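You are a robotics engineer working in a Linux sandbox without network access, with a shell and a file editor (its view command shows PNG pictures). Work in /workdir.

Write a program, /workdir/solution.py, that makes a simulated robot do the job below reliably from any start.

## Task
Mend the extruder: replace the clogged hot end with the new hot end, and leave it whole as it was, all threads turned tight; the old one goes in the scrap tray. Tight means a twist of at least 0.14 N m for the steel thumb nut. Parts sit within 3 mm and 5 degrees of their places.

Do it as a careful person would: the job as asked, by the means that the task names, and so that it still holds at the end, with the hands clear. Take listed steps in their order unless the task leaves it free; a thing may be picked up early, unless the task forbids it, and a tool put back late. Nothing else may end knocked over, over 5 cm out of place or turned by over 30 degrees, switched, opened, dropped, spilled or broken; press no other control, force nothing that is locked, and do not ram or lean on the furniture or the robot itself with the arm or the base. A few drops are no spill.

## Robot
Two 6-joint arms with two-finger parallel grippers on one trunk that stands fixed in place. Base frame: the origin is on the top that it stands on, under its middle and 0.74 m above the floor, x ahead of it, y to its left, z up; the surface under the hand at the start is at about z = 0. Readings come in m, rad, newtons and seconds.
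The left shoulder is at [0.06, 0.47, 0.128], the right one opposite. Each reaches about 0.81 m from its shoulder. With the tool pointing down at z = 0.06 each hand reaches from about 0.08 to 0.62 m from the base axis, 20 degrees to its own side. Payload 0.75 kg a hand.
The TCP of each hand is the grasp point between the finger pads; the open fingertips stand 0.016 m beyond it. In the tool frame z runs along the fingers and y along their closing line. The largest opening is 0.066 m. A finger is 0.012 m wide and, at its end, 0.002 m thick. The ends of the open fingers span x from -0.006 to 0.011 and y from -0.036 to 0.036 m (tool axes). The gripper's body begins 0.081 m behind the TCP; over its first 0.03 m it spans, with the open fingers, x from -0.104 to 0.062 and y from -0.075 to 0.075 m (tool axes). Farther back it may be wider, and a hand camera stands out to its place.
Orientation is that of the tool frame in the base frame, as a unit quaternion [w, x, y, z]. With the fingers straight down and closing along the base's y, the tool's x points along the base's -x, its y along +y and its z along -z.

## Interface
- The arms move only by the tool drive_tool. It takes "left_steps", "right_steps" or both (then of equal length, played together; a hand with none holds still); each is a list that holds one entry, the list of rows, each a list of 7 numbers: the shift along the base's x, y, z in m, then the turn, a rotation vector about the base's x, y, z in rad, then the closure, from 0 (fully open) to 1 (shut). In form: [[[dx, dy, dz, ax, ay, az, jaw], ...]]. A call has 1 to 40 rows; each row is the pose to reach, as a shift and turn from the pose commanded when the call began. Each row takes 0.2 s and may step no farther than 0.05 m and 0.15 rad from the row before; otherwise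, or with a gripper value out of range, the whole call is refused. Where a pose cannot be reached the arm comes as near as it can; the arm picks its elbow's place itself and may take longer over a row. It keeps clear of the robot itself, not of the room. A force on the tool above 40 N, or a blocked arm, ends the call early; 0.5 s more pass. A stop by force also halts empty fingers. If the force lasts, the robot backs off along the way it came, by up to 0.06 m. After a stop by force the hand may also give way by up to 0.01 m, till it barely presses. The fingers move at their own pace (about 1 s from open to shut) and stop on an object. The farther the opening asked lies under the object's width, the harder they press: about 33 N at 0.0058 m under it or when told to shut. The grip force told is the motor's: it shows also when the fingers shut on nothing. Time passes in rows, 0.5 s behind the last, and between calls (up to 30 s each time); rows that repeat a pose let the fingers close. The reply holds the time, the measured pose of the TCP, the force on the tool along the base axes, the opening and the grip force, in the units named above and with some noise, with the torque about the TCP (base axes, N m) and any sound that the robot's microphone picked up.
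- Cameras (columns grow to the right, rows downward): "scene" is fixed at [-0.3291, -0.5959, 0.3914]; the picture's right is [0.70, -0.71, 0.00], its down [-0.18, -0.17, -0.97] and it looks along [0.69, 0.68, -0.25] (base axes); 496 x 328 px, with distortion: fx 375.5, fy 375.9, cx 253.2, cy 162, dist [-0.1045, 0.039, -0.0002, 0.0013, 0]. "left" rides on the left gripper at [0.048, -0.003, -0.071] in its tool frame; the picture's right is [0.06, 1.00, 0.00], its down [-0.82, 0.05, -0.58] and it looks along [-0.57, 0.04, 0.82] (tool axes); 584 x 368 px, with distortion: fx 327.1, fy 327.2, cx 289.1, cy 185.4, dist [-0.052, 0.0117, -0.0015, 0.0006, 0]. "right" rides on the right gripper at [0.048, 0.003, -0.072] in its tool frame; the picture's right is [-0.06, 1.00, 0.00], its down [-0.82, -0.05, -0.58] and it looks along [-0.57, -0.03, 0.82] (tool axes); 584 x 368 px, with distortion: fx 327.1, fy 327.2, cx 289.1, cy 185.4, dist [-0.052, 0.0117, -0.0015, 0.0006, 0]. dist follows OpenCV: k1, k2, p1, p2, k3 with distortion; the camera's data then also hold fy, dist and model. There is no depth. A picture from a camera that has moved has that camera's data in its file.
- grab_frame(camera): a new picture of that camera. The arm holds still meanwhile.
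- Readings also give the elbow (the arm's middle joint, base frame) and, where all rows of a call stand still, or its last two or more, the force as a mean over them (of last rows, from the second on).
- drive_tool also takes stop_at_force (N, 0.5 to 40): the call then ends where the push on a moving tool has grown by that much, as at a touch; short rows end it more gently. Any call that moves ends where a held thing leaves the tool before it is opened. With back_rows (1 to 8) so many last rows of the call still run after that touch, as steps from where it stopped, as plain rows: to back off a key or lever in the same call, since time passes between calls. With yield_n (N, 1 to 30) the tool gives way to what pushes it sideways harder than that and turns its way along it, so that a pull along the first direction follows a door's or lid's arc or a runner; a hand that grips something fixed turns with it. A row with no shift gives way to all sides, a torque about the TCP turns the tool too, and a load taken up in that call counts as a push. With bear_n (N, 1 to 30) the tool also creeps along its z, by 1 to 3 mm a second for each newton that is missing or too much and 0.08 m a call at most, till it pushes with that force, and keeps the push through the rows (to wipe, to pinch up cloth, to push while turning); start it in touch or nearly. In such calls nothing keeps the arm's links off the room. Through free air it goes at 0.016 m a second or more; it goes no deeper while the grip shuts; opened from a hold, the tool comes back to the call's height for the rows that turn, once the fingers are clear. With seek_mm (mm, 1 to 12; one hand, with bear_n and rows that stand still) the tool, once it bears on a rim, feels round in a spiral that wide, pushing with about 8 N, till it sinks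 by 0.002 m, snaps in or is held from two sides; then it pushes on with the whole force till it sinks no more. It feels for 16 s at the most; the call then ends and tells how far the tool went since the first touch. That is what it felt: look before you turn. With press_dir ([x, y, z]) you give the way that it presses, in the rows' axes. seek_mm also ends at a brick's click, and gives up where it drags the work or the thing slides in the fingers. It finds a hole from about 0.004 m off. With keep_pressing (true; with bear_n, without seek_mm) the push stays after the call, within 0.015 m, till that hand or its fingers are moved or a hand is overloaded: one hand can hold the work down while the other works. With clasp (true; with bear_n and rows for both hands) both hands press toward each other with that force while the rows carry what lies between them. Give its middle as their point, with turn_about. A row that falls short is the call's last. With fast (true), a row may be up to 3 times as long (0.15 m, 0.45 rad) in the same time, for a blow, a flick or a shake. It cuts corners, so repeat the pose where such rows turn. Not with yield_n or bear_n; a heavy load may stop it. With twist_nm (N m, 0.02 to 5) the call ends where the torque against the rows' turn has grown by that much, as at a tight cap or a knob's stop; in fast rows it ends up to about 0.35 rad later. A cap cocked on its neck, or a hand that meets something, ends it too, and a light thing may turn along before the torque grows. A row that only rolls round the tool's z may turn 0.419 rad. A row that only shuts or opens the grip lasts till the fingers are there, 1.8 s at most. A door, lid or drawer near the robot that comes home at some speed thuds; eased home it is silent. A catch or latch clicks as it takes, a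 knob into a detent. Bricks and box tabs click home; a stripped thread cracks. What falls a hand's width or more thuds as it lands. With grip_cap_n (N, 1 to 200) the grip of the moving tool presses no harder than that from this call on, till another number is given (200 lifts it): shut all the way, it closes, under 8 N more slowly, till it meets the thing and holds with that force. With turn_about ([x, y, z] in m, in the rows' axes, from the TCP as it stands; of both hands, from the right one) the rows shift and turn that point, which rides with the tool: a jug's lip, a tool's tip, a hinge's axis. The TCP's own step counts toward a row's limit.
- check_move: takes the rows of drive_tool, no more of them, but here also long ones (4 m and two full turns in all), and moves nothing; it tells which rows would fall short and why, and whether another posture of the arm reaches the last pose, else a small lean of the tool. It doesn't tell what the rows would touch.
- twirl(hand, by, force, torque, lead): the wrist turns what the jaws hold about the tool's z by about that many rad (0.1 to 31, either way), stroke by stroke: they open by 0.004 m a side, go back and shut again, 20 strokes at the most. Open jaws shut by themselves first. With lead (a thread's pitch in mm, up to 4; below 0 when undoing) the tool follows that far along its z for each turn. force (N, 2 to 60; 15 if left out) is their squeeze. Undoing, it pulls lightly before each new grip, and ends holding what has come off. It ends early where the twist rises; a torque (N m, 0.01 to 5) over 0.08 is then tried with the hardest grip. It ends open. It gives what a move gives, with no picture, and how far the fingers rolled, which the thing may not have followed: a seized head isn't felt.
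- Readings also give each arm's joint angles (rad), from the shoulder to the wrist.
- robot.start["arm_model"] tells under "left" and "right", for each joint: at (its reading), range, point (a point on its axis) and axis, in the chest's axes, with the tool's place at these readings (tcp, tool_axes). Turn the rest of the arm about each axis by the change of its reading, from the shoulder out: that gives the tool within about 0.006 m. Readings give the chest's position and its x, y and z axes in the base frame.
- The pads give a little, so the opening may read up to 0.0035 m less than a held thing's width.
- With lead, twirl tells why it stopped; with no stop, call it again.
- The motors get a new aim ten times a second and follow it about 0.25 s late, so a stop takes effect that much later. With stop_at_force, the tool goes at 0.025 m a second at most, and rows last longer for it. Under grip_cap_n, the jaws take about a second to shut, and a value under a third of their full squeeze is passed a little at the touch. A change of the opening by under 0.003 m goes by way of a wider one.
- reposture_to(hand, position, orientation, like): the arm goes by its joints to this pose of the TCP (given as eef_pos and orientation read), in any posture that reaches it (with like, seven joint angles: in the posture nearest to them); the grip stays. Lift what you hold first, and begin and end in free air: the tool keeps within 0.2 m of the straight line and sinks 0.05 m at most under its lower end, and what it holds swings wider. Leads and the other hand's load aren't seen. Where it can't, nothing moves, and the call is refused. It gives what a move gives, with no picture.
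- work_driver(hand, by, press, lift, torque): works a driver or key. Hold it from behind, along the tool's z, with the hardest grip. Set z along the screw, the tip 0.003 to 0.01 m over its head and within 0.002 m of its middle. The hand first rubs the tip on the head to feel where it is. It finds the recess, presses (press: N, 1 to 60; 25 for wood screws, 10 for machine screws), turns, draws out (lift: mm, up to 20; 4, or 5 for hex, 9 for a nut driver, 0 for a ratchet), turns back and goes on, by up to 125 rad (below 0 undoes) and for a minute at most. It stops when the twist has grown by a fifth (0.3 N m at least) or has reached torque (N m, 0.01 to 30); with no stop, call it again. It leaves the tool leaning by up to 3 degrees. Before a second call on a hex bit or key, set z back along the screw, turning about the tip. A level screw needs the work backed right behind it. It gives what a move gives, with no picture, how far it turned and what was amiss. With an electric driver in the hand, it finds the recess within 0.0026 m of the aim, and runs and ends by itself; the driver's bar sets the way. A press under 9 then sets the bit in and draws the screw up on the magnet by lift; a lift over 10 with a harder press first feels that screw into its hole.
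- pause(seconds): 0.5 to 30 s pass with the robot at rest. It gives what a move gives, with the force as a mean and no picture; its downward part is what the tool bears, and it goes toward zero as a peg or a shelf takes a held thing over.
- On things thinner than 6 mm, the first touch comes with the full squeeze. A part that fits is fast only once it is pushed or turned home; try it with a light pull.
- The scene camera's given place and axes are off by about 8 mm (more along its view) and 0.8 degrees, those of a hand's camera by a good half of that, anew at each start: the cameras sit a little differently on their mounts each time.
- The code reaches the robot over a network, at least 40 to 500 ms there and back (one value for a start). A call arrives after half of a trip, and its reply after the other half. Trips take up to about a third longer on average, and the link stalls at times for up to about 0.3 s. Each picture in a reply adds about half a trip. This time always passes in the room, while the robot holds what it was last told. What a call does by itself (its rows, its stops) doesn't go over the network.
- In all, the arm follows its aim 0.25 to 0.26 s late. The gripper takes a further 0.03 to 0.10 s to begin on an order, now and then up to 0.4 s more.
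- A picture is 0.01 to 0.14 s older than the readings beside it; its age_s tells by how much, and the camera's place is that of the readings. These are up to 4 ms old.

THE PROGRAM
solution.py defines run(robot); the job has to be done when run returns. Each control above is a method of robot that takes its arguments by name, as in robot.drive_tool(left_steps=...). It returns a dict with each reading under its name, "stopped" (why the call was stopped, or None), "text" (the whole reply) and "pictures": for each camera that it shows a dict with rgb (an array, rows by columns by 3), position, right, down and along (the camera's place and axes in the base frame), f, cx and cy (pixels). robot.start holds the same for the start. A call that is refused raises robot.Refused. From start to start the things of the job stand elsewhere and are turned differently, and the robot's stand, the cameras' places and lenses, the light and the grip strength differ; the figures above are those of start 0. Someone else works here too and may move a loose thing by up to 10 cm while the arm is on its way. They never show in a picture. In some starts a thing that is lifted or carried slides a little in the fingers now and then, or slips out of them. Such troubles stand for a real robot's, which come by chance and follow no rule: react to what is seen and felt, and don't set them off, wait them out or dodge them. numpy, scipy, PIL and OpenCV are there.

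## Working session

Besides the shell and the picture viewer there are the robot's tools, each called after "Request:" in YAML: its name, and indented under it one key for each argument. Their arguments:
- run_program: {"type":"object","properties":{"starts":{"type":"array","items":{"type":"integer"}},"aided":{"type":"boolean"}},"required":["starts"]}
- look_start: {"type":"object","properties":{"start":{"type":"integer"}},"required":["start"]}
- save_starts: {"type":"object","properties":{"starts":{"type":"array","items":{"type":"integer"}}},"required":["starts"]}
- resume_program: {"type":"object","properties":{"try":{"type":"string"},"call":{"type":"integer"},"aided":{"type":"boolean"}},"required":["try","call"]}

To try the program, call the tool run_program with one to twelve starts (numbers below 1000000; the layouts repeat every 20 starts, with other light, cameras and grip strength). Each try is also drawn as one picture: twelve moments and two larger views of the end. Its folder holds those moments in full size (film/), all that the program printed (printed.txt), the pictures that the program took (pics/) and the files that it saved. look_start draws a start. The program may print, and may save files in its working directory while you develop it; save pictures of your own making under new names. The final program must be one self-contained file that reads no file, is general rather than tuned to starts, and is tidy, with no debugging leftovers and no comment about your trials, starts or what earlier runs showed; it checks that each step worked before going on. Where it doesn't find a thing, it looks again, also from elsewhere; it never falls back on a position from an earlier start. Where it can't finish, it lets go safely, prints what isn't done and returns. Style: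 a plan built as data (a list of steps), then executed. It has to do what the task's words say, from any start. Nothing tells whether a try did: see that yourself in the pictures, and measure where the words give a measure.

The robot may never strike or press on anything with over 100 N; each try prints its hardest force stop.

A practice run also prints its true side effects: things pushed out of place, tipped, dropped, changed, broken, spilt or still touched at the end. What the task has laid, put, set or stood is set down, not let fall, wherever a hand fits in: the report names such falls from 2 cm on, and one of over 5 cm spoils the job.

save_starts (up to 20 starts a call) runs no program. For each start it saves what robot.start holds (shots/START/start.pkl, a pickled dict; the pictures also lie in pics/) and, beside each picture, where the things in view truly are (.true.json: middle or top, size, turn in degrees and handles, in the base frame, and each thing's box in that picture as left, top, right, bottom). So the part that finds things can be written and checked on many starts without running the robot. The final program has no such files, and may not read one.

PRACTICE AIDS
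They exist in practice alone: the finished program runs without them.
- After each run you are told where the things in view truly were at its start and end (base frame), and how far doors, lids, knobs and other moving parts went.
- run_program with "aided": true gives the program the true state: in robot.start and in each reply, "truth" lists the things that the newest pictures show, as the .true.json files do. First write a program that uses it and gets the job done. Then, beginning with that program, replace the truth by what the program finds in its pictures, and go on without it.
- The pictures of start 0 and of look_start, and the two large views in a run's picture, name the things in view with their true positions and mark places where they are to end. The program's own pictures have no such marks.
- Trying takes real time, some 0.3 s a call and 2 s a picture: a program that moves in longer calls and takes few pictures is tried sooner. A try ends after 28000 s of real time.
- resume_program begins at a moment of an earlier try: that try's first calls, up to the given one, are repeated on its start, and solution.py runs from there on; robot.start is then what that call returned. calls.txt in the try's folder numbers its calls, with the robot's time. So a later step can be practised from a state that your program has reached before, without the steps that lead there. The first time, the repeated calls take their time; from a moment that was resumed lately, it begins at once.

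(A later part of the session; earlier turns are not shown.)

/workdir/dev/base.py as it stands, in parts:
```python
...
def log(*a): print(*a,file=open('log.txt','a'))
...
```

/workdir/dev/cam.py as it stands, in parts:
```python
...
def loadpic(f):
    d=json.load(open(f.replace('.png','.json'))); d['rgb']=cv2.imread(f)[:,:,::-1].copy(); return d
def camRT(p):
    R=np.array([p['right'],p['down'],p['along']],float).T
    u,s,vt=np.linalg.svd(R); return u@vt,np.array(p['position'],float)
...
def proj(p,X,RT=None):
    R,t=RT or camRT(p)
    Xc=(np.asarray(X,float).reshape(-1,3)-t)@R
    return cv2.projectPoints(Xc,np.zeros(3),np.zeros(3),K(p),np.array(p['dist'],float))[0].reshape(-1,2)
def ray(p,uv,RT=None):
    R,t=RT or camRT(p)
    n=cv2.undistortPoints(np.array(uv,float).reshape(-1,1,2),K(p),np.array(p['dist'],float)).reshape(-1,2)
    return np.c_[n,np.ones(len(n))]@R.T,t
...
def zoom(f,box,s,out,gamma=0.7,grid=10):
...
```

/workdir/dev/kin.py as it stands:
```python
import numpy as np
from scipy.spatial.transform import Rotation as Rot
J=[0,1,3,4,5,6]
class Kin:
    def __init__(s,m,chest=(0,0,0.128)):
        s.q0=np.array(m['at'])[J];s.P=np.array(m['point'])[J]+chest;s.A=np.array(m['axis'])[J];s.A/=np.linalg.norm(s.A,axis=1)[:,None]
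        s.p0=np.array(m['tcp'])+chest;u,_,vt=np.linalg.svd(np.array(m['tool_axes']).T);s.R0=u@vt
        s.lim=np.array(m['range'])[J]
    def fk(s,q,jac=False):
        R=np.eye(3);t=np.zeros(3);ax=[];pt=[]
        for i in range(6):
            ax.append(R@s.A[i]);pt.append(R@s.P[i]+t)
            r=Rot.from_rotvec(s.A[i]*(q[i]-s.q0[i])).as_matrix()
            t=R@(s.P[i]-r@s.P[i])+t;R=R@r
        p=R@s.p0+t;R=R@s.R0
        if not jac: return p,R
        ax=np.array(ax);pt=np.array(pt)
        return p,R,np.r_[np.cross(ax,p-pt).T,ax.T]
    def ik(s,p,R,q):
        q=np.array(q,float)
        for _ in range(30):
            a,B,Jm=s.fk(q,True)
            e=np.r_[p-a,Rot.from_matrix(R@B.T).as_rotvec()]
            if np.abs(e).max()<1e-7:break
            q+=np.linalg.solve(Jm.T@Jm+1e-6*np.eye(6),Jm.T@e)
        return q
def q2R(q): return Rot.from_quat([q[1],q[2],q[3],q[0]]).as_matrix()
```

View /workdir/pics/m.png

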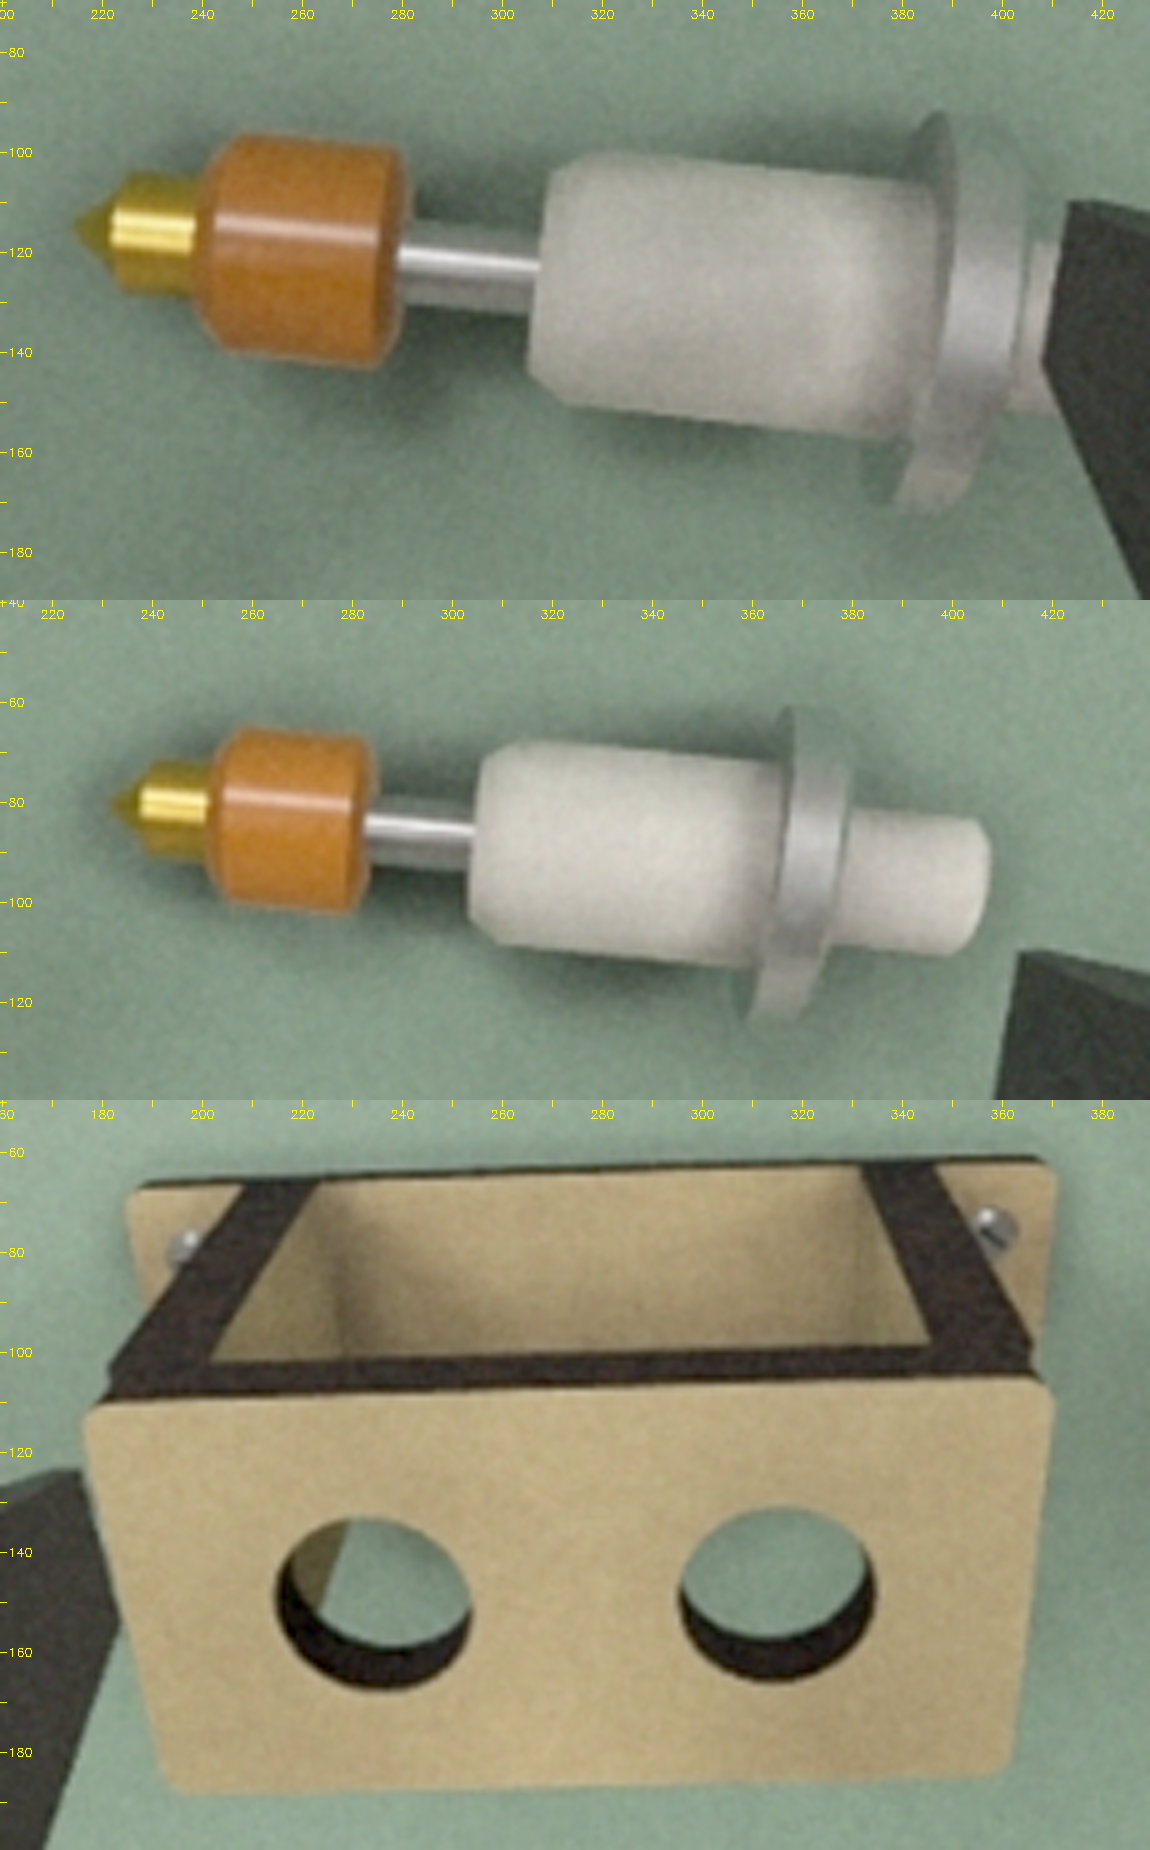

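```bash
cd /workdir; python3 - <<'E'
import sys,pickle; sys.path.insert(0,'dev')
from cam import *
am,T,L=pickle.load(open('runs/006_start11/log.pkl','rb'))
a=[zoom(L[i][2]['rgb'],(0,90,584,368),2,None,gamma=0.45,grid=20) for i in (0,1,2)]
print([L[i][1]['right_gripper_width'] for i in range(5)])
cv2.imwrite('pics/m.png',np.vstack(a))
o=L[0][1];p=L[0][2]
from kin import q2R
R=q2R(o['right_orientation']);Rc,t=camRT(p);print(R.T@Rc,R.T@(t-o['right_eef_pos']))
o=L[28][1];p=L[28][2]
R=q2R(o['left_orientation']);Rc,t=camRT(p);print(R.T@Rc,R.T@(t-o['left_eef_pos']))
E
```

```text
[0.0659, 0.0461, 0.0259, 0.0131, 0.0]
[[-0.05820501 -0.81700887 -0.57367994]
 [ 0.99830406 -0.04826083 -0.03255609]
 [-0.00108766 -0.57460194  0.8184323 ]] [ 0.04658926  0.0027661  -0.07223212]
[[ 0.06239785 -0.81757219 -0.57243534]
 [ 0.99805035  0.05030099  0.03695002]
 [-0.00141524 -0.57362489  0.81911689]] [ 0.04751256 -0.00143181 -0.07068809]
```

View /workdir/pics/m.png

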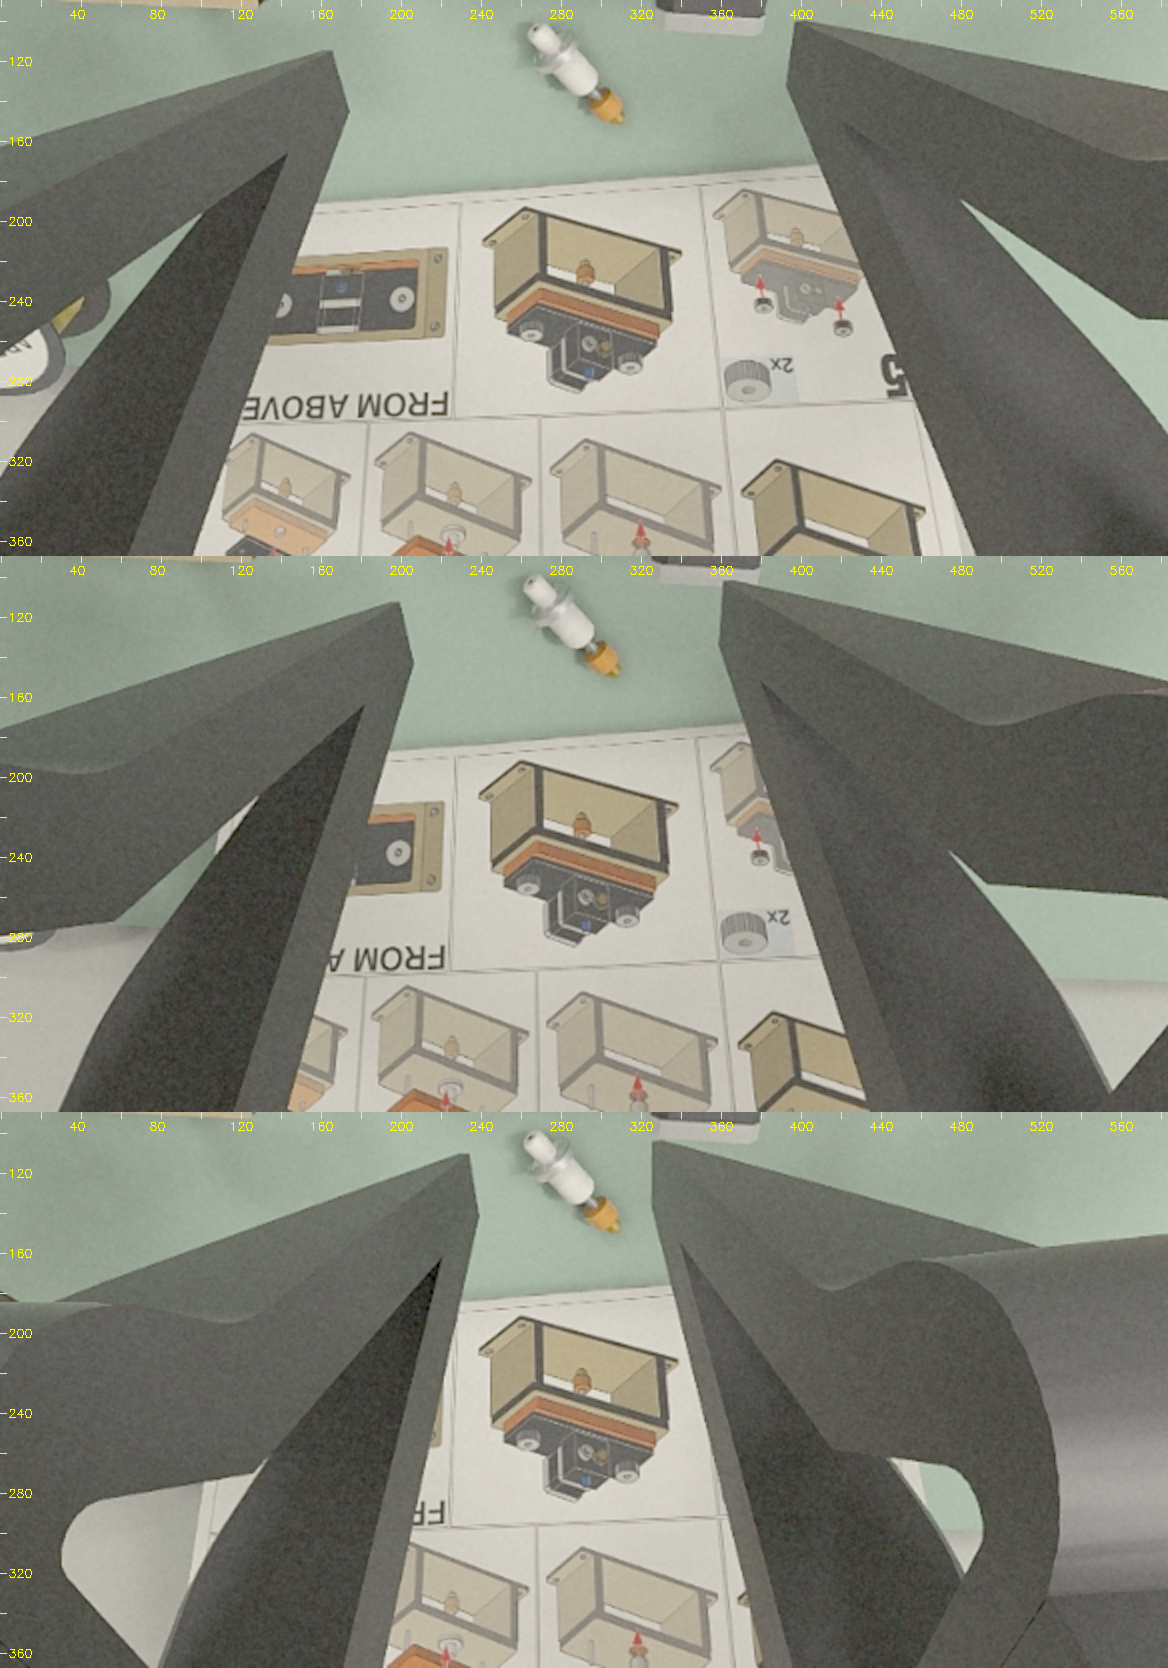

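```bash
cd /workdir; python3 - <<'E'
import sys,pickle; sys.path.insert(0,'dev')
from cam import *
from kin import q2R
from scipy.optimize import least_squares
np.set_printoptions(suppress=True,linewidth=200,precision=1)
am,T,L=pickle.load(open('runs/006_start11/log.pkl','rb'))
o=L[0][1];p=L[0][2]
R=q2R(o['right_orientation']);Rc,t=camRT(p);R0,t0=R.T@Rc,R.T@(t-o['right_eef_pos'])
W=[65.9,46.1,25.9]
A=[[(165,115),(397,100.5)],[(198,112.5),(361,102)],[(233,110),(326,104)]]
B=[[(173.5,145),(393,132)],[(206,143),(359,133.5)],[(239,141),(325.5,137)]]
D=[[(97,368),(488,368)],[(144,368),(434,368)],[(171,368),(396,368)]]
C=[[(0,162),(584,135)],[(0,176),(584,153)],[(40,183),(520,157)]]
def f(x):
    RT=(Rot.from_rotvec(x[:3]).as_matrix()@R0,t0+x[3:6]/1000);r=[]
    a=x[6:9];b=x[9:12];c=np.r_[x[12:14],-40];d=np.r_[x[14:16],-40]
    for i,w in enumerate(W):
        for k,s in enumerate((-1,1)):
            P=lambda v:proj(p,np.array([v[0],s*(v[1]+w/2),v[2]])/1000,RT)[0]
            r+=list(P(a)-A[i][k])+list(P(b)-B[i][k])
            for e,g,uv in((a,c,C[i][k]),(b,d,D[i][k])):
                dd,tt=ray(p,uv,RT);e3=np.array([e[0],s*(e[1]+w/2),e[2]])/1000;g3=np.array([g[0],s*(g[1]+w/2),g[2]])/1000
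                n=np.cross(e3-tt,g3-tt);r.append(327*dd[0]@n/np.linalg.norm(n))
    return np.r_[r,x[:3]/.005,x[3:6]/2.5]
s=least_squares(f,[0,0,0,0,0,0,11,1,16,0,0,16,20,15,-10,3]);print(np.degrees(s.x[:3]),s.x[3:],s.fun)
E
```

```text
[ 0.8 -0.   0.6] [ -0.    3.9   0.   11.4   0.6  17.3   1.6   0.3  16.7  22.3  29.8 -31.9  12.7] [-0.  -0.6  0.4 -0.2  1.4  1.6 -0.9 -0.2 -1.   0.5 -2.3 -1.7 -0.3 -0.3 -0.8 -0.1 -0.2 -5.6  0.1  0.2 -0.2  0.8 -0.8  6.6 -1.2 -0.  -1.4  0.  -5.1  8.2 -0.5  0.2 -0.5 -0.9 -1.2 -0.7  2.8 -0.   2.
 -0.   1.6  0. ]
```

```bash
cd /workdir; python3 - <<'E'
import sys,pickle; sys.path.insert(0,'dev')
from cam import *
np.set_printoptions(suppress=True,linewidth=200,precision=2)
def feat(rgb):
    g=np.log(cv2.GaussianBlur(rgb.astype(np.float32),(0,0),0.8)+8)
    return np.dstack([g.mean(2),g[...,0]-g[...,1],g[...,2]-g[...,1]])
def table(F):
    m=(F[...,1]<-0.08)&(F[...,2]<-0.04)&(F[...,0]>4)
    return np.median(F[m],0),m.mean()
for s in range(0,20,2):
    print(s,*[table(feat(loadpic(f'shots/{s}/pics/000_{c}.png')['rgb']))[0] for c in ('left','right','scene')])
for f,pts in [('013',dict(orange=(250,28),wood=(250,8),black=(245,100),block=(295,90),nut=(200,118),nut2=(440,88),blue=(324,99),alu=(320,128),finger=(100,200),fing2=(550,150),red=(570,40),paper=(330,225))),
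              ('028',dict(burnt=(300,151),woodin=(300,80),wood2=(215,120),orange=(300,180),old=(314,122),knurl=(230,232))),
              ('023',dict(white=(335,90),collar=(360,100),heater=(265,88),brass=(243,86),stub=(385,95),shadow=(335,118)))]:
    F=feat(loadpic(f'runs/004_start0/pics/{f}_right.png')['rgb']);t,_=table(F);print(f,t)
    for n,(x,y) in pts.items(): print('  ',n,F[y-1:y+2,x-1:x+2].mean((0,1))-t)
E
```

```text
0 [ 4.87 -0.17 -0.18] [ 4.94 -0.17 -0.17] [ 4.91 -0.12 -0.19]
2 [ 4.81 -0.14 -0.23] [ 4.84 -0.13 -0.23] [ 4.91 -0.15 -0.22]
4 [ 4.76 -0.18 -0.17] [ 4.7  -0.21 -0.15] [ 4.9  -0.18 -0.17]
6 [ 4.75 -0.15 -0.17] [ 4.82 -0.11 -0.19] [ 4.9  -0.13 -0.2 ]
8 [ 5.04 -0.14 -0.18] [ 4.97 -0.15 -0.19] [ 4.96 -0.14 -0.18]
10 [ 4.8 -0.1 -0.2] [ 4.96 -0.13 -0.2 ] [ 4.81 -0.1  -0.22]
12 [ 5.04 -0.16 -0.14] [ 4.94 -0.13 -0.18] [ 5.01 -0.17 -0.14]
14 [ 4.99 -0.14 -0.19] [ 4.86 -0.08 -0.26] [ 5.01 -0.14 -0.18]
16 [ 4.92 -0.21 -0.16] [ 4.77 -0.14 -0.2 ] [ 4.9  -0.14 -0.2 ]
18 [ 5.01 -0.16 -0.17] [ 4.86 -0.15 -0.19] [ 4.97 -0.18 -0.17]
013 [ 4.8  -0.17 -0.17]
   orange [-0.47  0.82 -0.7 ]
   wood [-0.1   0.35 -0.18]
   black [-1.3   0.2   0.13]
   block [-0.9   0.18  0.18]
   nut [-0.11  0.16  0.09]
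   nut2 [0.09 0.18 0.12]
   blue [-0.42 -0.37  0.75]
   alu [-0.2   0.18  0.11]
   finger [-1.14  0.17  0.08]
   fing2 [-1.    0.15 -0.  ]
   red [-0.89  1.08 -0.06]
   paper [0.49 0.2  0.09]
028 [ 4.83 -0.18 -0.18]
   burnt [-1.72  0.36  0.06]
   woodin [-0.13  0.34 -0.18]
   wood2 [-0.89  0.31 -0.29]
   orange [-0.72  0.85 -0.84]
   old [-1.51  0.32 -0.03]
   knurl [-0.39  0.09  0.07]
023 [ 4.84 -0.18 -0.17]
   white [0.45 0.21 0.11]
   collar [-0.03  0.22  0.09]
   heater [-0.46  0.72 -1.02]
   brass [-0.63  0.45 -1.08]
   stub [0.3  0.21 0.12]
   shadow [-0.6   0.01 -0.01]
```

```bash
cd /workdir; mkdir -p src; cat > src/a_head.py <<'E'
"""Replaces the clogged hot end of the extruder and puts the extruder together again.

The job is a list of steps (PLAN, at the end of this file).  Every part is found by fitting
a model of its edges to the pictures of the hand cameras.  The same fits tell how the hands
truly stand, which the joint readings give only roughly.
"""
import cv2
import numpy as np
from scipy.spatial.transform import Rotation

MM = 0.001
DEG = np.pi / 180
UP = np.array([0.0, 0.0, 1.0])


# ---------------------------------------------------------------- poses (4 x 4 matrices)

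def rot(vector):
    return Rotation.from_rotvec(np.asarray(vector, float)).as_matrix()


def rotvec(matrix):
    return Rotation.from_matrix(matrix).as_rotvec()


def pose(place=(0, 0, 0), axes=None):
    T = np.eye(4)
    T[:3, 3] = place
    if axes is not None:
        T[:3, :3] = axes
    return T


def inverse(T):
    return pose(-T[:3, :3].T @ T[:3, 3], T[:3, :3].T)


def carry(T, points):
    return np.asarray(points, float) @ T[:3, :3].T + T[:3, 3]


def shifted(T, shift):
    return pose(T[:3, 3] + shift, T[:3, :3])


def nudge(twist, centre):
    """The motion that turns by twist[3:] about centre and shifts by twist[:3]."""
    R = rot(twist[3:])
    return pose(centre - R @ centre + twist[:3], R)


def between(A, B):
    """Shift and turn, along the base axes, that lead from pose A to pose B."""
    return np.r_[B[:3, 3] - A[:3, 3], rotvec(B[:3, :3] @ A[:3, :3].T)]


def moved(T, twist):
    return pose(T[:3, 3] + twist[:3], rot(twist[3:]) @ T[:3, :3])


def norm(vector):
    return float(np.linalg.norm(vector))


def unit(vector):
    return np.asarray(vector, float) / max(norm(vector), 1e-12)


def heading(vector):
    return float(np.arctan2(vector[1], vector[0]))


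def wrap(angle):
    return (angle + np.pi) % (2 * np.pi) - np.pi


def spread(shift_mm, turn_deg):
    """Standard deviations of a pose, from one or three values for each half."""
    return np.r_[np.broadcast_to(shift_mm, 3) * MM, np.broadcast_to(turn_deg, 3) * DEG]

E
cat > src/b_solid.py <<'E'

# ---------------------------------------------------------------- shapes (given in mm)

TABLE, WOOD, BURNT, ORANGE, BLACK, STEEL, WHITE, BLUE, BRASS, RED, SOOT, FINGER, ANY, HIDDEN = range(14)


class Solid:
    """A convex body, lofted through rings of points."""

    def __init__(self, rings, side, ends=None):
        rings = np.asarray(rings, float) * MM
        k, n, _ = rings.shape
        self.corners = rings.reshape(-1, 3)
        index = np.arange(k * n).reshape(k, n)
        after = np.roll(index, -1, 1)
        quads = np.stack([index[:-1], after[:-1], after[1:], index[1:]], -1).reshape(-1, 4)
        q = self.corners[quads]
        caps = [np.cross(r - r.mean(0), np.roll(r, -1, 0) - r.mean(0)).sum(0) for r in rings[[0, -1]]]
        normals = np.vstack([np.cross(q[:, 2] - q[:, 0], q[:, 3] - q[:, 1]), caps])
        centres = np.vstack([q.mean(1), rings[[0, -1]].mean(1)])
        normals *= np.sign(((centres - self.corners.mean(0)) * normals).sum(1))[:, None]
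        self.normals = normals / np.linalg.norm(normals, axis=1)[:, None]
        self.offsets = (self.normals * centres).sum(1)
        ends = side if ends is None else ends
        self.material = np.r_[np.resize(side, (k - 1) * n), ends, ends]
        face = index[:-1]
        stack = np.vstack([np.full(n, (k - 1) * n), face, np.full(n, (k - 1) * n + 1)])
        self.edges = np.c_[np.r_[index.ravel(), face.ravel()], np.r_[after.ravel(), index[1:].ravel()]]
        self.edge_faces = np.c_[np.r_[stack[:-1].ravel(), face.ravel()],
                                np.r_[stack[1:].ravel(), np.roll(face, 1, 1).ravel()]]

    def entry(self, eye, rays):
        """For each ray, how far along it the body begins (inf if it misses) and the material there."""
        gap = self.offsets - self.normals @ eye
        rate = rays @ self.normals.T
        with np.errstate(divide="ignore", invalid="ignore"):
            t = gap / rate
        enter = np.where(rate < 0, t, -np.inf)
        near = enter.max(1)
        far = np.where(rate >= 0, t, np.inf).min(1)
        return np.where((near < far) & (far > 0), near, np.inf), self.material[enter.argmax(1)]


def board(x, y, z, side, ends=None, corner=0.0, steps=4):
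    """A box over three ranges; its upright edges may be rounded."""
    points = []
    for i, (sx, sy) in enumerate([(1, 1), (0, 1), (0, 0), (1, 0)]):
        centre = np.array([x[sx] - (2 * sx - 1) * corner, y[sy] - (2 * sy - 1) * corner])
        for a in np.linspace(i, i + 1, steps if corner else 1) * np.pi / 2:
            points.append(centre + corner * np.array([np.cos(a), np.sin(a)]))
    return Solid([[[*p, h] for p in points] for h in z], side, ends)


def turned(profile, side, ends=None, at=(0, 0), sides=24):
    """A turned body about an upright axis, from (radius, height) pairs."""
    a = np.arange(sides) * 2 * np.pi / sides
    grow = 1 + (np.pi / sides) ** 2 / 3
    return Solid([np.c_[at[0] + grow * r * np.cos(a), at[1] + grow * r * np.sin(a), np.full(sides, h)]
                  for r, h in profile], side, ends)


def hole(radius, height, at=(0, 0), material=ANY):
    """The mouth of a hole, as a patch on the face that it pierces."""
    return turned([(radius, height - 0.02), (radius, height + 0.02)], material, at=at, sides=20)

E
cat > src/d_vision.py <<'E'

# ---------------------------------------------------------------- seeing

COLOUR_SOFTNESS = np.array([0.2, 0.05, 0.06], np.float32)
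BORDER = 14


class View:
    """A picture without distortion, and how well each pixel suits each material."""

    def __init__(self, picture):
        rgb = np.asarray(picture["rgb"])[:, :, :3]
        u, _, vt = np.linalg.svd(np.array([picture["right"], picture["down"], picture["along"]], float).T)
        self.pose = pose(picture["position"], u @ vt)
        self.f = float(picture["f"])
        self.centre = np.array([picture["cx"], picture["cy"]], float) + BORDER
        self.size = np.array(rgb.shape[1::-1]) + 2 * BORDER
        lens = np.array([[self.f, 0, picture["cx"]], [0, picture.get("fy", self.f), picture["cy"]], [0, 0, 1]])
        ideal = np.array([[self.f, 0, self.centre[0]], [0, self.f, self.centre[1]], [0, 0, 1]])
        mx, my = cv2.initUndistortRectifyMap(lens, np.array(picture.get("dist", np.zeros(5)), float), None, ideal,
                                             tuple(int(n) for n in self.size), cv2.CV_32FC1)
        self.valid = (mx > 1) & (my > 1) & (mx < rgb.shape[1] - 2) & (my < rgb.shape[0] - 2)
        self.rgb = cv2.remap(rgb.astype(np.float32), mx, my, cv2.INTER_CUBIC, borderMode=cv2.BORDER_REPLICATE)
        logs = np.log(np.maximum(cv2.GaussianBlur(self.rgb, (0, 0), 0.8), 0) + 8)
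        tint = np.dstack([logs.mean(2), logs[..., 0] - logs[..., 1], logs[..., 2] - logs[..., 1]])
        green = (tint[..., 1] < -0.06) & (tint[..., 2] < -0.04) & (tint[..., 0] > 4) & self.valid
        self.tint = tint - (np.median(tint[green], 0) if green.sum() > 500 else np.float32(TABLE_TINT))
        self.suits = np.ones((HIDDEN + 1,) + self.valid.shape, np.float32)
        for material, (low, high) in COLOURS.items():
            excess = np.maximum(np.maximum(np.float32(low) - self.tint, self.tint - np.float32(high)), 0)
            self.suits[material] = np.exp(-0.5 * ((excess / COLOUR_SOFTNESS) ** 2).sum(2))

    def project(self, points):
        p = carry(inverse(self.pose), points)
        return self.f * p[..., :2] / np.maximum(p[..., 2:], 0.004) + self.centre

    def rays(self, pixels):
        flat = (np.asarray(pixels, float) - self.centre) / self.f
        return np.concatenate([flat, np.ones_like(flat[..., :1])], -1) @ self.pose[:3, :3].T

    def on_level(self, pixels, height):
        rays, eye = self.rays(pixels), self.pose[:3, 3]
        return eye + rays * (height - eye[2]) / np.minimum(rays[..., 2:], -0.02)

    def lookup(self, pixels):
        """Whole-number columns and rows of pixels, and whether they lie in the picture."""
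        x, y = np.moveaxis(np.clip(np.rint(pixels), 0, self.size - 1).astype(int), -1, 0)
        return x, y, self.valid[y, x]

    def cast(self, pixels, bodies):
        """Depth and material of what the bodies, (solids, pose) pairs, show at these pixels."""
        depth, material = np.full(len(pixels), np.inf), np.full(len(pixels), ANY)
        rays = self.rays(pixels)
        for solids, T in bodies:
            eye, local = carry(inverse(T), self.pose[:3, 3]), rays @ T[:3, :3]
            for solid in solids:
                corners = carry(T, solid.corners)
                near = np.arange(len(pixels))
                if carry(inverse(self.pose), corners)[:, 2].min() > 0.004:
                    box = self.project(corners)
                    near = near[((pixels >= box.min(0)) & (pixels <= box.max(0))).all(1)]
                d, m = solid.entry(eye, local[near])
                first = d < depth[near]
                depth[near[first]], material[near[first]] = d[first], m[first]
        return depth, material


class Outline:
    """Points along the visible edges of some bodies, with the material expected on each side."""

    def __init__(self, view, bodies, others=(), spacing=3.0):
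        points, along, source = [], [], []
        for b, (solids, T) in enumerate(bodies):
            eye = carry(inverse(T), view.pose[:3, 3])
            for s, solid in enumerate(solids):
                front = (solid.normals @ eye > solid.offsets)[solid.edge_faces]
                kinds = solid.material[solid.edge_faces]
                shown = np.flatnonzero((front[:, 0] != front[:, 1]) | front.all(1) & (kinds[:, 0] != kinds[:, 1]))
                ends = carry(T, solid.corners[solid.edges[shown]])
                drawn = view.project(ends)
                length = np.minimum(np.linalg.norm(drawn[:, 1] - drawn[:, 0], axis=1), 900)
                reach = np.cumsum(length)
                marks = np.arange(spacing / 2, length.sum(), spacing)
                edge = np.minimum(np.searchsorted(reach, marks), len(reach) - 1)
                part = 1 - (reach[edge] - marks) / length[edge]
                points.append(ends[edge, 0] + part[:, None] * (ends[edge, 1] - ends[edge, 0]))
                along.append(ends[edge, 1] - ends[edge, 0])
                source.append(np.c_[np.full(len(edge), b), np.full(len(edge), s), shown[edge], part])
        points, along, source = np.vstack(points), np.vstack(along), np.vstack(source)
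        depth = carry(inverse(view.pose), points)[:, 2]
        pixels = view.project(points)
        keep = (depth > 0.015) & view.lookup(pixels)[2]
        points, along, source, depth, pixels = (a[keep] for a in (points, along, source, depth, pixels))
        step = view.project(points + along * 0.01) - pixels
        normals = np.c_[step[:, 1], -step[:, 0]] / np.maximum(np.linalg.norm(step, axis=1), 1e-9)[:, None]
        probes = (pixels + np.array([-0.3, 0.3, -2.2, 2.2])[:, None, None] * normals).reshape(-1, 2)
        hit, kind = (a.reshape(4, -1) for a in view.cast(probes, list(bodies) + list(others)))
        keep = ((hit[:2].min(0) > depth - 1.5 * MM) & (np.abs(hit[:2] - depth).min(0) < 4 * MM)
                & (kind[0] != kind[1]) & (kind[:2] == kind[2:]).all(0) & (kind != HIDDEN).all(0))
        self.points, self.normals, self.sides, self.source = points[keep], normals[keep], kind[2:, keep], source[keep]

    def agreement(self, view, pixels, offset=2.0):
        """How well the colours on both sides of the points suit, for pixels of shape (..., points, 2)."""
        x, y, seen = zip(*(view.lookup(pixels + sign * offset * self.normals) for sign in (-1, 1)))
        score = 1.0
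        for here, there in ((0, 1), (1, 0)):
            own = view.suits[self.sides[here], y[here], x[here]]
            unlike = 1 - 0.75 * view.suits[self.sides[there], y[here], x[here]]
            score = score * np.where(self.sides[here] == ANY, unlike, own) * seen[here]
        return score

    def match(self, view, reach):
        """For each point, the likeliest edge in the picture within reach along its normal, and a weight."""
        pixels = view.project(self.points)
        steps = np.arange(-reach - 2, reach + 2.01, 0.5)
        line = pixels + steps[:, None, None] * self.normals
        tangent = self.normals[:, ::-1] * [-1, 1]
        colour = 0
        for slide in (-1.0, 0.0, 1.0):
            at = (line + slide * tangent).astype(np.float32)
            colour = colour + cv2.remap(view.rgb, at[..., 0], at[..., 1], cv2.INTER_LINEAR) / 3
        slope = np.linalg.norm(colour[4:] - colour[:-4], axis=2)
        steps, line = steps[2:-2], line[2:-2]
        peak = np.zeros(slope.shape, bool)
        peak[1:-1] = (slope[1:-1] >= slope[:-2]) & (slope[1:-1] > slope[2:])
        strength = np.clip((slope - 6) / (slope + 20), 0, 1)
        score = peak * strength * (0.02 + self.agreement(view, line))
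        best = np.clip((score * np.exp(-0.5 * (steps[:, None] / reach) ** 2)).argmax(0), 1, len(steps) - 2)
        column = np.arange(len(pixels))
        before, top, behind = (slope[best + i, column] for i in (-1, 0, 1))
        fine = np.clip(0.25 * (before - behind) / np.minimum(before - 2 * top + behind, -1e-6), -0.5, 0.5)
        found = pixels + (steps[best] + fine)[:, None] * self.normals
        return found, np.clip(score[best, column] * 2, 0, 1)


class Fit:
    """The motion that brings bodies onto their edges in the pictures, and how well they then match."""

    def __init__(self, motion, share=0.0, count=0, deviation=None):
        self.motion, self.share, self.count = motion, share, count
        self.deviation = np.full(6, np.inf) if deviation is None else deviation


def slide_into_place(view, outline, centre, deviation):
    """Coarse search: the sideways motion, within the deviation, at which the colours suit best."""
    every = max(1, len(outline.points) // 250)
    thin = Outline.__new__(Outline)
    thin.points, thin.normals, thin.sides = outline.points[::every], outline.normals[::every], outline.sides[:, ::every]
    eye = view.pose[:3, 3]
    sight = unit(thin.points.mean(0) - eye)
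    distance = norm(thin.points.mean(0) - eye)
    size = np.linalg.norm(thin.points - thin.points.mean(0), axis=1).max()
    pitch = 3.0 * distance / view.f
    grids = [np.arange(-n, n + 1) for n in np.minimum(np.ceil(2.5 * deviation[:2] / pitch), 22).astype(int)]
    shifts = np.stack(np.meshgrid(*grids), -1).reshape(-1, 2) * pitch
    shifts = np.c_[shifts, np.zeros(len(shifts))]
    turns = min(int(2.5 * deviation[5] * size / pitch / 1.5), 8)
    lifts = min(int(2.5 * deviation[2] * size / distance / pitch / 1.2), 3)
    best = (-1.0, None)
    for turn in np.arange(-turns, turns + 1) * 1.5 * pitch / size:
        for lift in np.arange(-lifts, lifts + 1) * 1.2 * pitch * distance / size:
            twist = np.r_[-sight * lift, 0, 0, turn]
            pixels = view.project(carry(nudge(twist, centre), thin.points) + shifts[:, None])
            twists = twist + np.c_[shifts, np.zeros_like(shifts)]
            score = thin.agreement(view, pixels, 3.0).mean(1) * np.exp(-0.01 * ((twists / deviation) ** 2).sum(1))
            if score.max() > best[0]:
                best = (score.max(), twists[score.argmax()])
    return best[1]


def fit_edges(views, bodies, centre, deviation, coarse=True):
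    """Moves the bodies as one, by about the given deviation at most, till their edges match the views.

    views holds (view, bodies that hide them) pairs.
    """
    twist = np.zeros(6)

    def outlines():
        motion = nudge(twist, centre)
        placed = [(solids, motion @ T) for solids, T in bodies]
        drawn = [(view, Outline(view, placed, others)) for view, others in views]
        return [(view, outline) for view, outline in drawn if len(outline.points) >= 8]

    drawn = outlines()
    if coarse and drawn:
        twist = slide_into_place(*drawn[0], centre, deviation)
        drawn = outlines()
    for reach in (8, 5, 3, 2, 2):
        if not drawn:
            return Fit(np.eye(4))
        start = nudge(twist, centre)
        matches = [outline.match(view, reach) for view, outline in drawn]
        for scale in (reach / 2, reach / 3, max(reach / 5, 0.5)):
            motion = nudge(twist, centre) @ inverse(start)
            rows, errors, weights = [], [], []
            for (view, outline), (found, weight) in zip(drawn, matches):
                points = carry(motion, outline.points)
                local = carry(inverse(view.pose), points)
                n = outline.normals
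                pull = np.c_[n, -(n * local[:, :2]).sum(1) / local[:, 2]] * view.f / local[:, 2:] @ view.pose[:3, :3].T
                rows.append(np.c_[pull, np.cross(points - centre - twist[:3], pull)])
                errors.append(((found - view.project(points)) * n).sum(1))
                weights.append(weight)
            rows, errors, weights = np.vstack(rows), np.hstack(errors), np.hstack(weights)
            trust = weights / (1 + (errors / scale) ** 2) ** 2 / (2.5 * scale) ** 2
            information = (rows.T * trust) @ rows + np.diag(deviation ** -2.0)
            twist = twist + np.linalg.solve(information, (rows.T * trust) @ errors - twist / deviation ** 2)
        drawn = outlines()
    good = (np.abs(errors) < 1.0) & (weights > 0.2)
    return Fit(nudge(twist, centre), float(good.mean()), int(good.sum()), np.sqrt(np.diag(np.linalg.inv(information))))

E
cat > dev/shapes_param.py <<'E'
# parametrised shapes for bundle adjustment (dev only)
P0=dict(sx0=-38,sx1=37,sby=87,sbz=4,swi=62,swo=72,stz=70,sty=72,stx0=-38,stx1=37,
 mbx0=-20,mbx1=0,mby=17,mbz=135,ma1=5.7,ma2=20.5,ma3=26.5,mmy=17,mmz=135,mc=3,blx=-10.3,blr=4.2,blz=142,
 nr=10,nh=2.8,pc=3,
 rx=22,rty=45,rtz=80,rt0=74,rwi=33,rwo=43,rby=60,rbz=4,rh=20,rhr=9.8,
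 fax=11.4,fay=0.3,faz=16.5,fbx=1.6,fby=0.3,fbz=16.5,fcx=22.3,fcy=29.8,fdx=-31.9,fdy=8,
 h_body=9,h_b0=-26,h_bch=2,h_col=14,h_colz=5,h_stub=6,h_top=19,h_heat=8,h_h1=-37,h_h0=-51,h_brass=4.3,h_tube=3,h_tip=-60,h_n=-57)
def stand(P):
    g=type('G',(),P);x=(g.sx0,g.sx1)
    return [board(x,(-g.sby,g.sby),(0,g.sbz),BURNT,WOOD,2,2),board((g.stx0,g.stx1),(-g.sty,g.sty),(g.stz,80),BURNT,WOOD,2,2)]+[board(x,y,(g.sbz,g.stz),[WOOD,BURNT],WOOD) for y in((-g.swo,-g.swi),(g.swi,g.swo))]
def plate(P):
    return [board((-27,27),(-64,64),(0,12),ORANGE,corner=P['pc'])]
def chamfered(x,y,z,c,m):
    ring=[(-y,z[0]+c),(-y+c,z[0]),(y-c,z[0]),(y,z[0]+c),(y,z[1]-c),(y-c,z[1]),(-y+c,z[1]),(-y,z[1]-c)]
    return Solid([[[a,*p] for p in ring] for a in x],m)
def motor(P):
    g=type('G',(),P);z=(7,g.mmz-92)
    return [board((-27,27),(-64,64),(0,6),BLACK,corner=P['pc']),board((g.mbx0,g.mbx1),(-g.mby,g.mby),(6,g.mbz-92),BLACK),
      chamfered((g.mbx1,g.ma1),g.mmy,z,g.mc,STEEL),chamfered((g.ma1,g.ma2),g.mmy,z,g.mc,BLACK),chamfered((g.ma2,g.ma3),g.mmy,z,g.mc,STEEL),
      turned([(g.blr,g.mbz-92),(g.blr,g.blz-93),(g.blr-1,g.blz-92)],BLUE,at=(g.blx,0),sides=16),board((-27.5,g.mbx0),(-16,16),(17.5,34),HIDDEN)]
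def nut(P):
    return [turned([(P['nr'],0),(P['nr'],12)],ANY,STEEL),hole(P['nh'],12)]
def rack(P):
    g=type('G',(),P);x=(-g.rx,g.rx)
    return [board(x,(-g.rby,g.rby),(0,g.rbz),BURNT,WOOD,2,2),board(x,(-g.rty,g.rty),(g.rt0,g.rtz),BURNT,WOOD,2,2)]+[board(x,y,(g.rbz,g.rt0),[WOOD,BURNT],WOOD) for y in((-g.rwo,-g.rwi),(g.rwi,g.rwo))]+[hole(g.rhr,g.rtz,(0,s*g.rh)) for s in(-1,1)]
def hotend(P):
    g=type('G',(),P)
    return [turned([(g.h_body-g.h_bch,g.h_b0),(g.h_body,g.h_b0+g.h_bch),(g.h_body,0)],WHITE),turned([(g.h_col,0),(g.h_col,g.h_colz)],STEEL),
      turned([(g.h_stub,g.h_colz),(g.h_stub,g.h_top-1),(g.h_stub-1,g.h_top)],WHITE),turned([(g.h_tube,g.h_h1),(g.h_tube,g.h_b0)],ANY,sides=12),
      turned([(g.h_heat-2.5,g.h_h0),(g.h_heat,g.h_h0+2.5),(g.h_heat,g.h_h1-1),(g.h_heat-1,g.h_h1)],ORANGE),turned([(0.7,g.h_tip),(g.h_brass,g.h_n),(g.h_brass,g.h_h0)],BRASS,sides=16)]
def fingers(P,w,mat=HIDDEN,grow=0.):
    g=type('G',(),P);out=[];h=w/2/MM
    for s in(-1,1):
        tip=[(g.fax+grow,s*(h+g.fay-grow),g.faz+grow),(g.fbx-grow,s*(h+g.fby-grow),g.fbz+grow),(g.fbx-grow,s*(h+g.fby+2+grow),g.fbz+grow),(g.fax+grow,s*(h+g.fay+2+grow),g.faz+grow)]
        base=[(g.fcx+grow,s*(h+g.fdy-grow),-40),(g.fdx-grow,s*(h+g.fdy-grow),-40),(g.fdx-grow,s*(h+g.fcy+grow),-40),(g.fcx+grow,s*(h+g.fcy+grow),-40)]
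        out.append(Solid([base,tip],mat))
        out.append(board((-40,23),sorted((s*(h+8),s*(h+60))),(-70,-36),HIDDEN))
    return out
TABLE_TINT=(4.9,-0.15,-0.18)
COLOURS={TABLE:((-0.8,-0.06,-0.06),(0.3,0.05,0.05)),WOOD:((-1.0,0.22,-0.35),(0.4,0.42,-0.08)),BURNT:((-2.5,0.15,-0.1),(-1.2,0.5,0.2)),
ORANGE:((-1.0,0.6,-1.2),(0.2,1.0,-0.4)),BLACK:((-2.2,0.08,0.05),(-0.7,0.25,0.25)),STEEL:((-0.6,0.08,0.05),(0.7,0.25,0.2)),WHITE:((-0.1,0.12,0.05),(0.8,0.26,0.18)),
BLUE:((-1.0,-0.7,0.45),(0.1,-0.1,1.0)),BRASS:((-1.2,0.25,-1.3),(0.3,0.6,-0.4)),RED:((-1.3,0.7,-0.2),(0.1,1.4,0.15)),SOOT:((-2.5,0.1,-0.3),(-0.5,0.6,0.2)),FINGER:((-2.5,0.05,-0.05),(-0.6,0.25,0.2))}
E
cat > dev/viz.py <<'E'
def overlay(view,bodies,others=(),s=2,box=None,reach=2):
    im=np.clip(255*(np.maximum(view.rgb,0)/255.)**0.7,0,255).astype(np.uint8)[:,:,::-1]
    im=cv2.resize(im,None,fx=s,fy=s,interpolation=cv2.INTER_CUBIC)
    o=Outline(view,bodies,others)
    if len(o.points):
        px=view.project(o.points);f,w=o.match(view,reach);e=np.linalg.norm(f-px,axis=1)
        for p,ww,ee in zip(px,w,e):
            c=(0,255,0) if ww>.2 and ee<1 else (0,255,255) if ww>.2 else (0,0,255)
            cv2.circle(im,(int((p[0]+.5)*s*16-8),int((p[1]+.5)*s*16-8)),14,c,-1,cv2.LINE_AA,4)
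    if box: im=im[box[1]*s:box[3]*s,box[0]*s:box[2]*s]
    return im
def grid(ims,cols,out):
    h=max(i.shape[0] for i in ims);w=max(i.shape[1] for i in ims)
    W=np.zeros((h*(-(-len(ims)//cols)),w*cols,3),np.uint8)
    for k,i in enumerate(ims): W[(k//cols)*h:(k//cols)*h+i.shape[0],(k%cols)*w:(k%cols)*w+i.shape[1]]=i
    cv2.imwrite(out,W)
def q2R(q): return Rotation.from_quat([q[1],q[2],q[3],q[0]]).as_matrix()
def readT(o,side): return pose(o[side+'_eef_pos'],q2R(o[side+'_orientation']))
import pickle,time
np.set_printoptions(suppress=True,linewidth=200,precision=2)
E
cat > dev/env0.py <<'E'
for _f in ['src/a_head.py','src/b_solid.py','dev/shapes_param.py','src/d_vision.py','dev/viz.py']:
    exec(compile(open('/workdir/'+_f).read(),_f,'exec'))
def assembly(P,S):
    return [(stand(P),pose(S)),(plate(P),pose(S+[-.002,0,.08])),(motor(P),pose(S+[0,0,.092])),(nut(P),pose(S+[.002,.052,.098])),(nut(P),pose(S+[.002,-.052,.098]))]
E
cat > dev/t1.py <<'E'
exec(open('dev/env0.py').read())
am,T,L=pickle.load(open('runs/006_start11/log.pkl','rb'))
S=np.array(T['motor unit']['centre']);S[2]=0
ims=[]
for i in [0,6,10,12,19,20,34,48]:
    side,o,p=L[i];t0=time.time();v=View(p);t1=time.time()
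    F=[(fingers(P0,o[side+'_gripper_width'],grow=3),readT(o,side))]
    B=assembly(P0,S)
    f=fit_edges([(v,F)],B,S+[0,0,.1],spread(6,3))
    v.pose=inverse(f.motion)@v.pose;F=[(F[0][0],inverse(f.motion)@F[0][1])]
    print(i,f.share,f.count,between(readT(o,side),F[0][1])/spread(1,1),f.deviation/spread(1,1),t1-t0,time.time()-t1)
    ims.append(overlay(v,B,F,box=(120,0,560,230)))
grid(ims,2,'pics/m.png')
E
python3 dev/t1.py
```

```text
0 0.48257372654155495 180 [16.96  2.23  1.16 -1.05 -0.06  4.99] [0.3  0.18 0.55 0.23 0.54 0.25] 0.20612859725952148 1.047668218612671
6 0.22746781115879827 106 [10.72  2.53  6.08 -0.9   0.1   5.48] [0.4  0.22 0.7  0.21 0.51 0.37] 0.2084639072418213 1.7301530838012695
10 0.6639676113360324 328 [ 9.22  1.26 -3.11 -1.47 -4.23  6.79] [0.07 0.08 0.23 0.16 0.17 0.1 ] 0.16234922409057617 2.17360258102417
12 0.39622641509433965 147 [12.29 -2.6   1.12 -0.62 -0.1   6.34] [0.21 0.31 0.69 0.39 0.4  0.36] 0.15775775909423828 0.8177535533905029
19 0.6346666666666667 238 [ 2.28  6.61 -2.58 -1.5  -3.95  6.6 ] [0.07 0.35 0.6  0.31 0.23 0.15] 0.14678597450256348 0.5478730201721191
20 0.0836734693877551 41 [10.1   8.11  8.   -0.34  0.67  2.36] [0.69 0.43 0.76 0.7  1.85 0.75] 0.1057429313659668 0.8758738040924072
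34 0.5837837837837838 324 [-4.56 -2.56  2.62 -0.8   2.06  0.36] [0.12 0.11 0.33 0.26 0.1  0.12] 0.10924482345581055 1.0041451454162598
48 0.6865021770682148 473 [-4.83 -0.1  -4.74 -0.29  1.91  1.14] [0.17 0.1  0.21 0.15 0.3  0.15] 0.10546302795410156 1.0488691329956055
```

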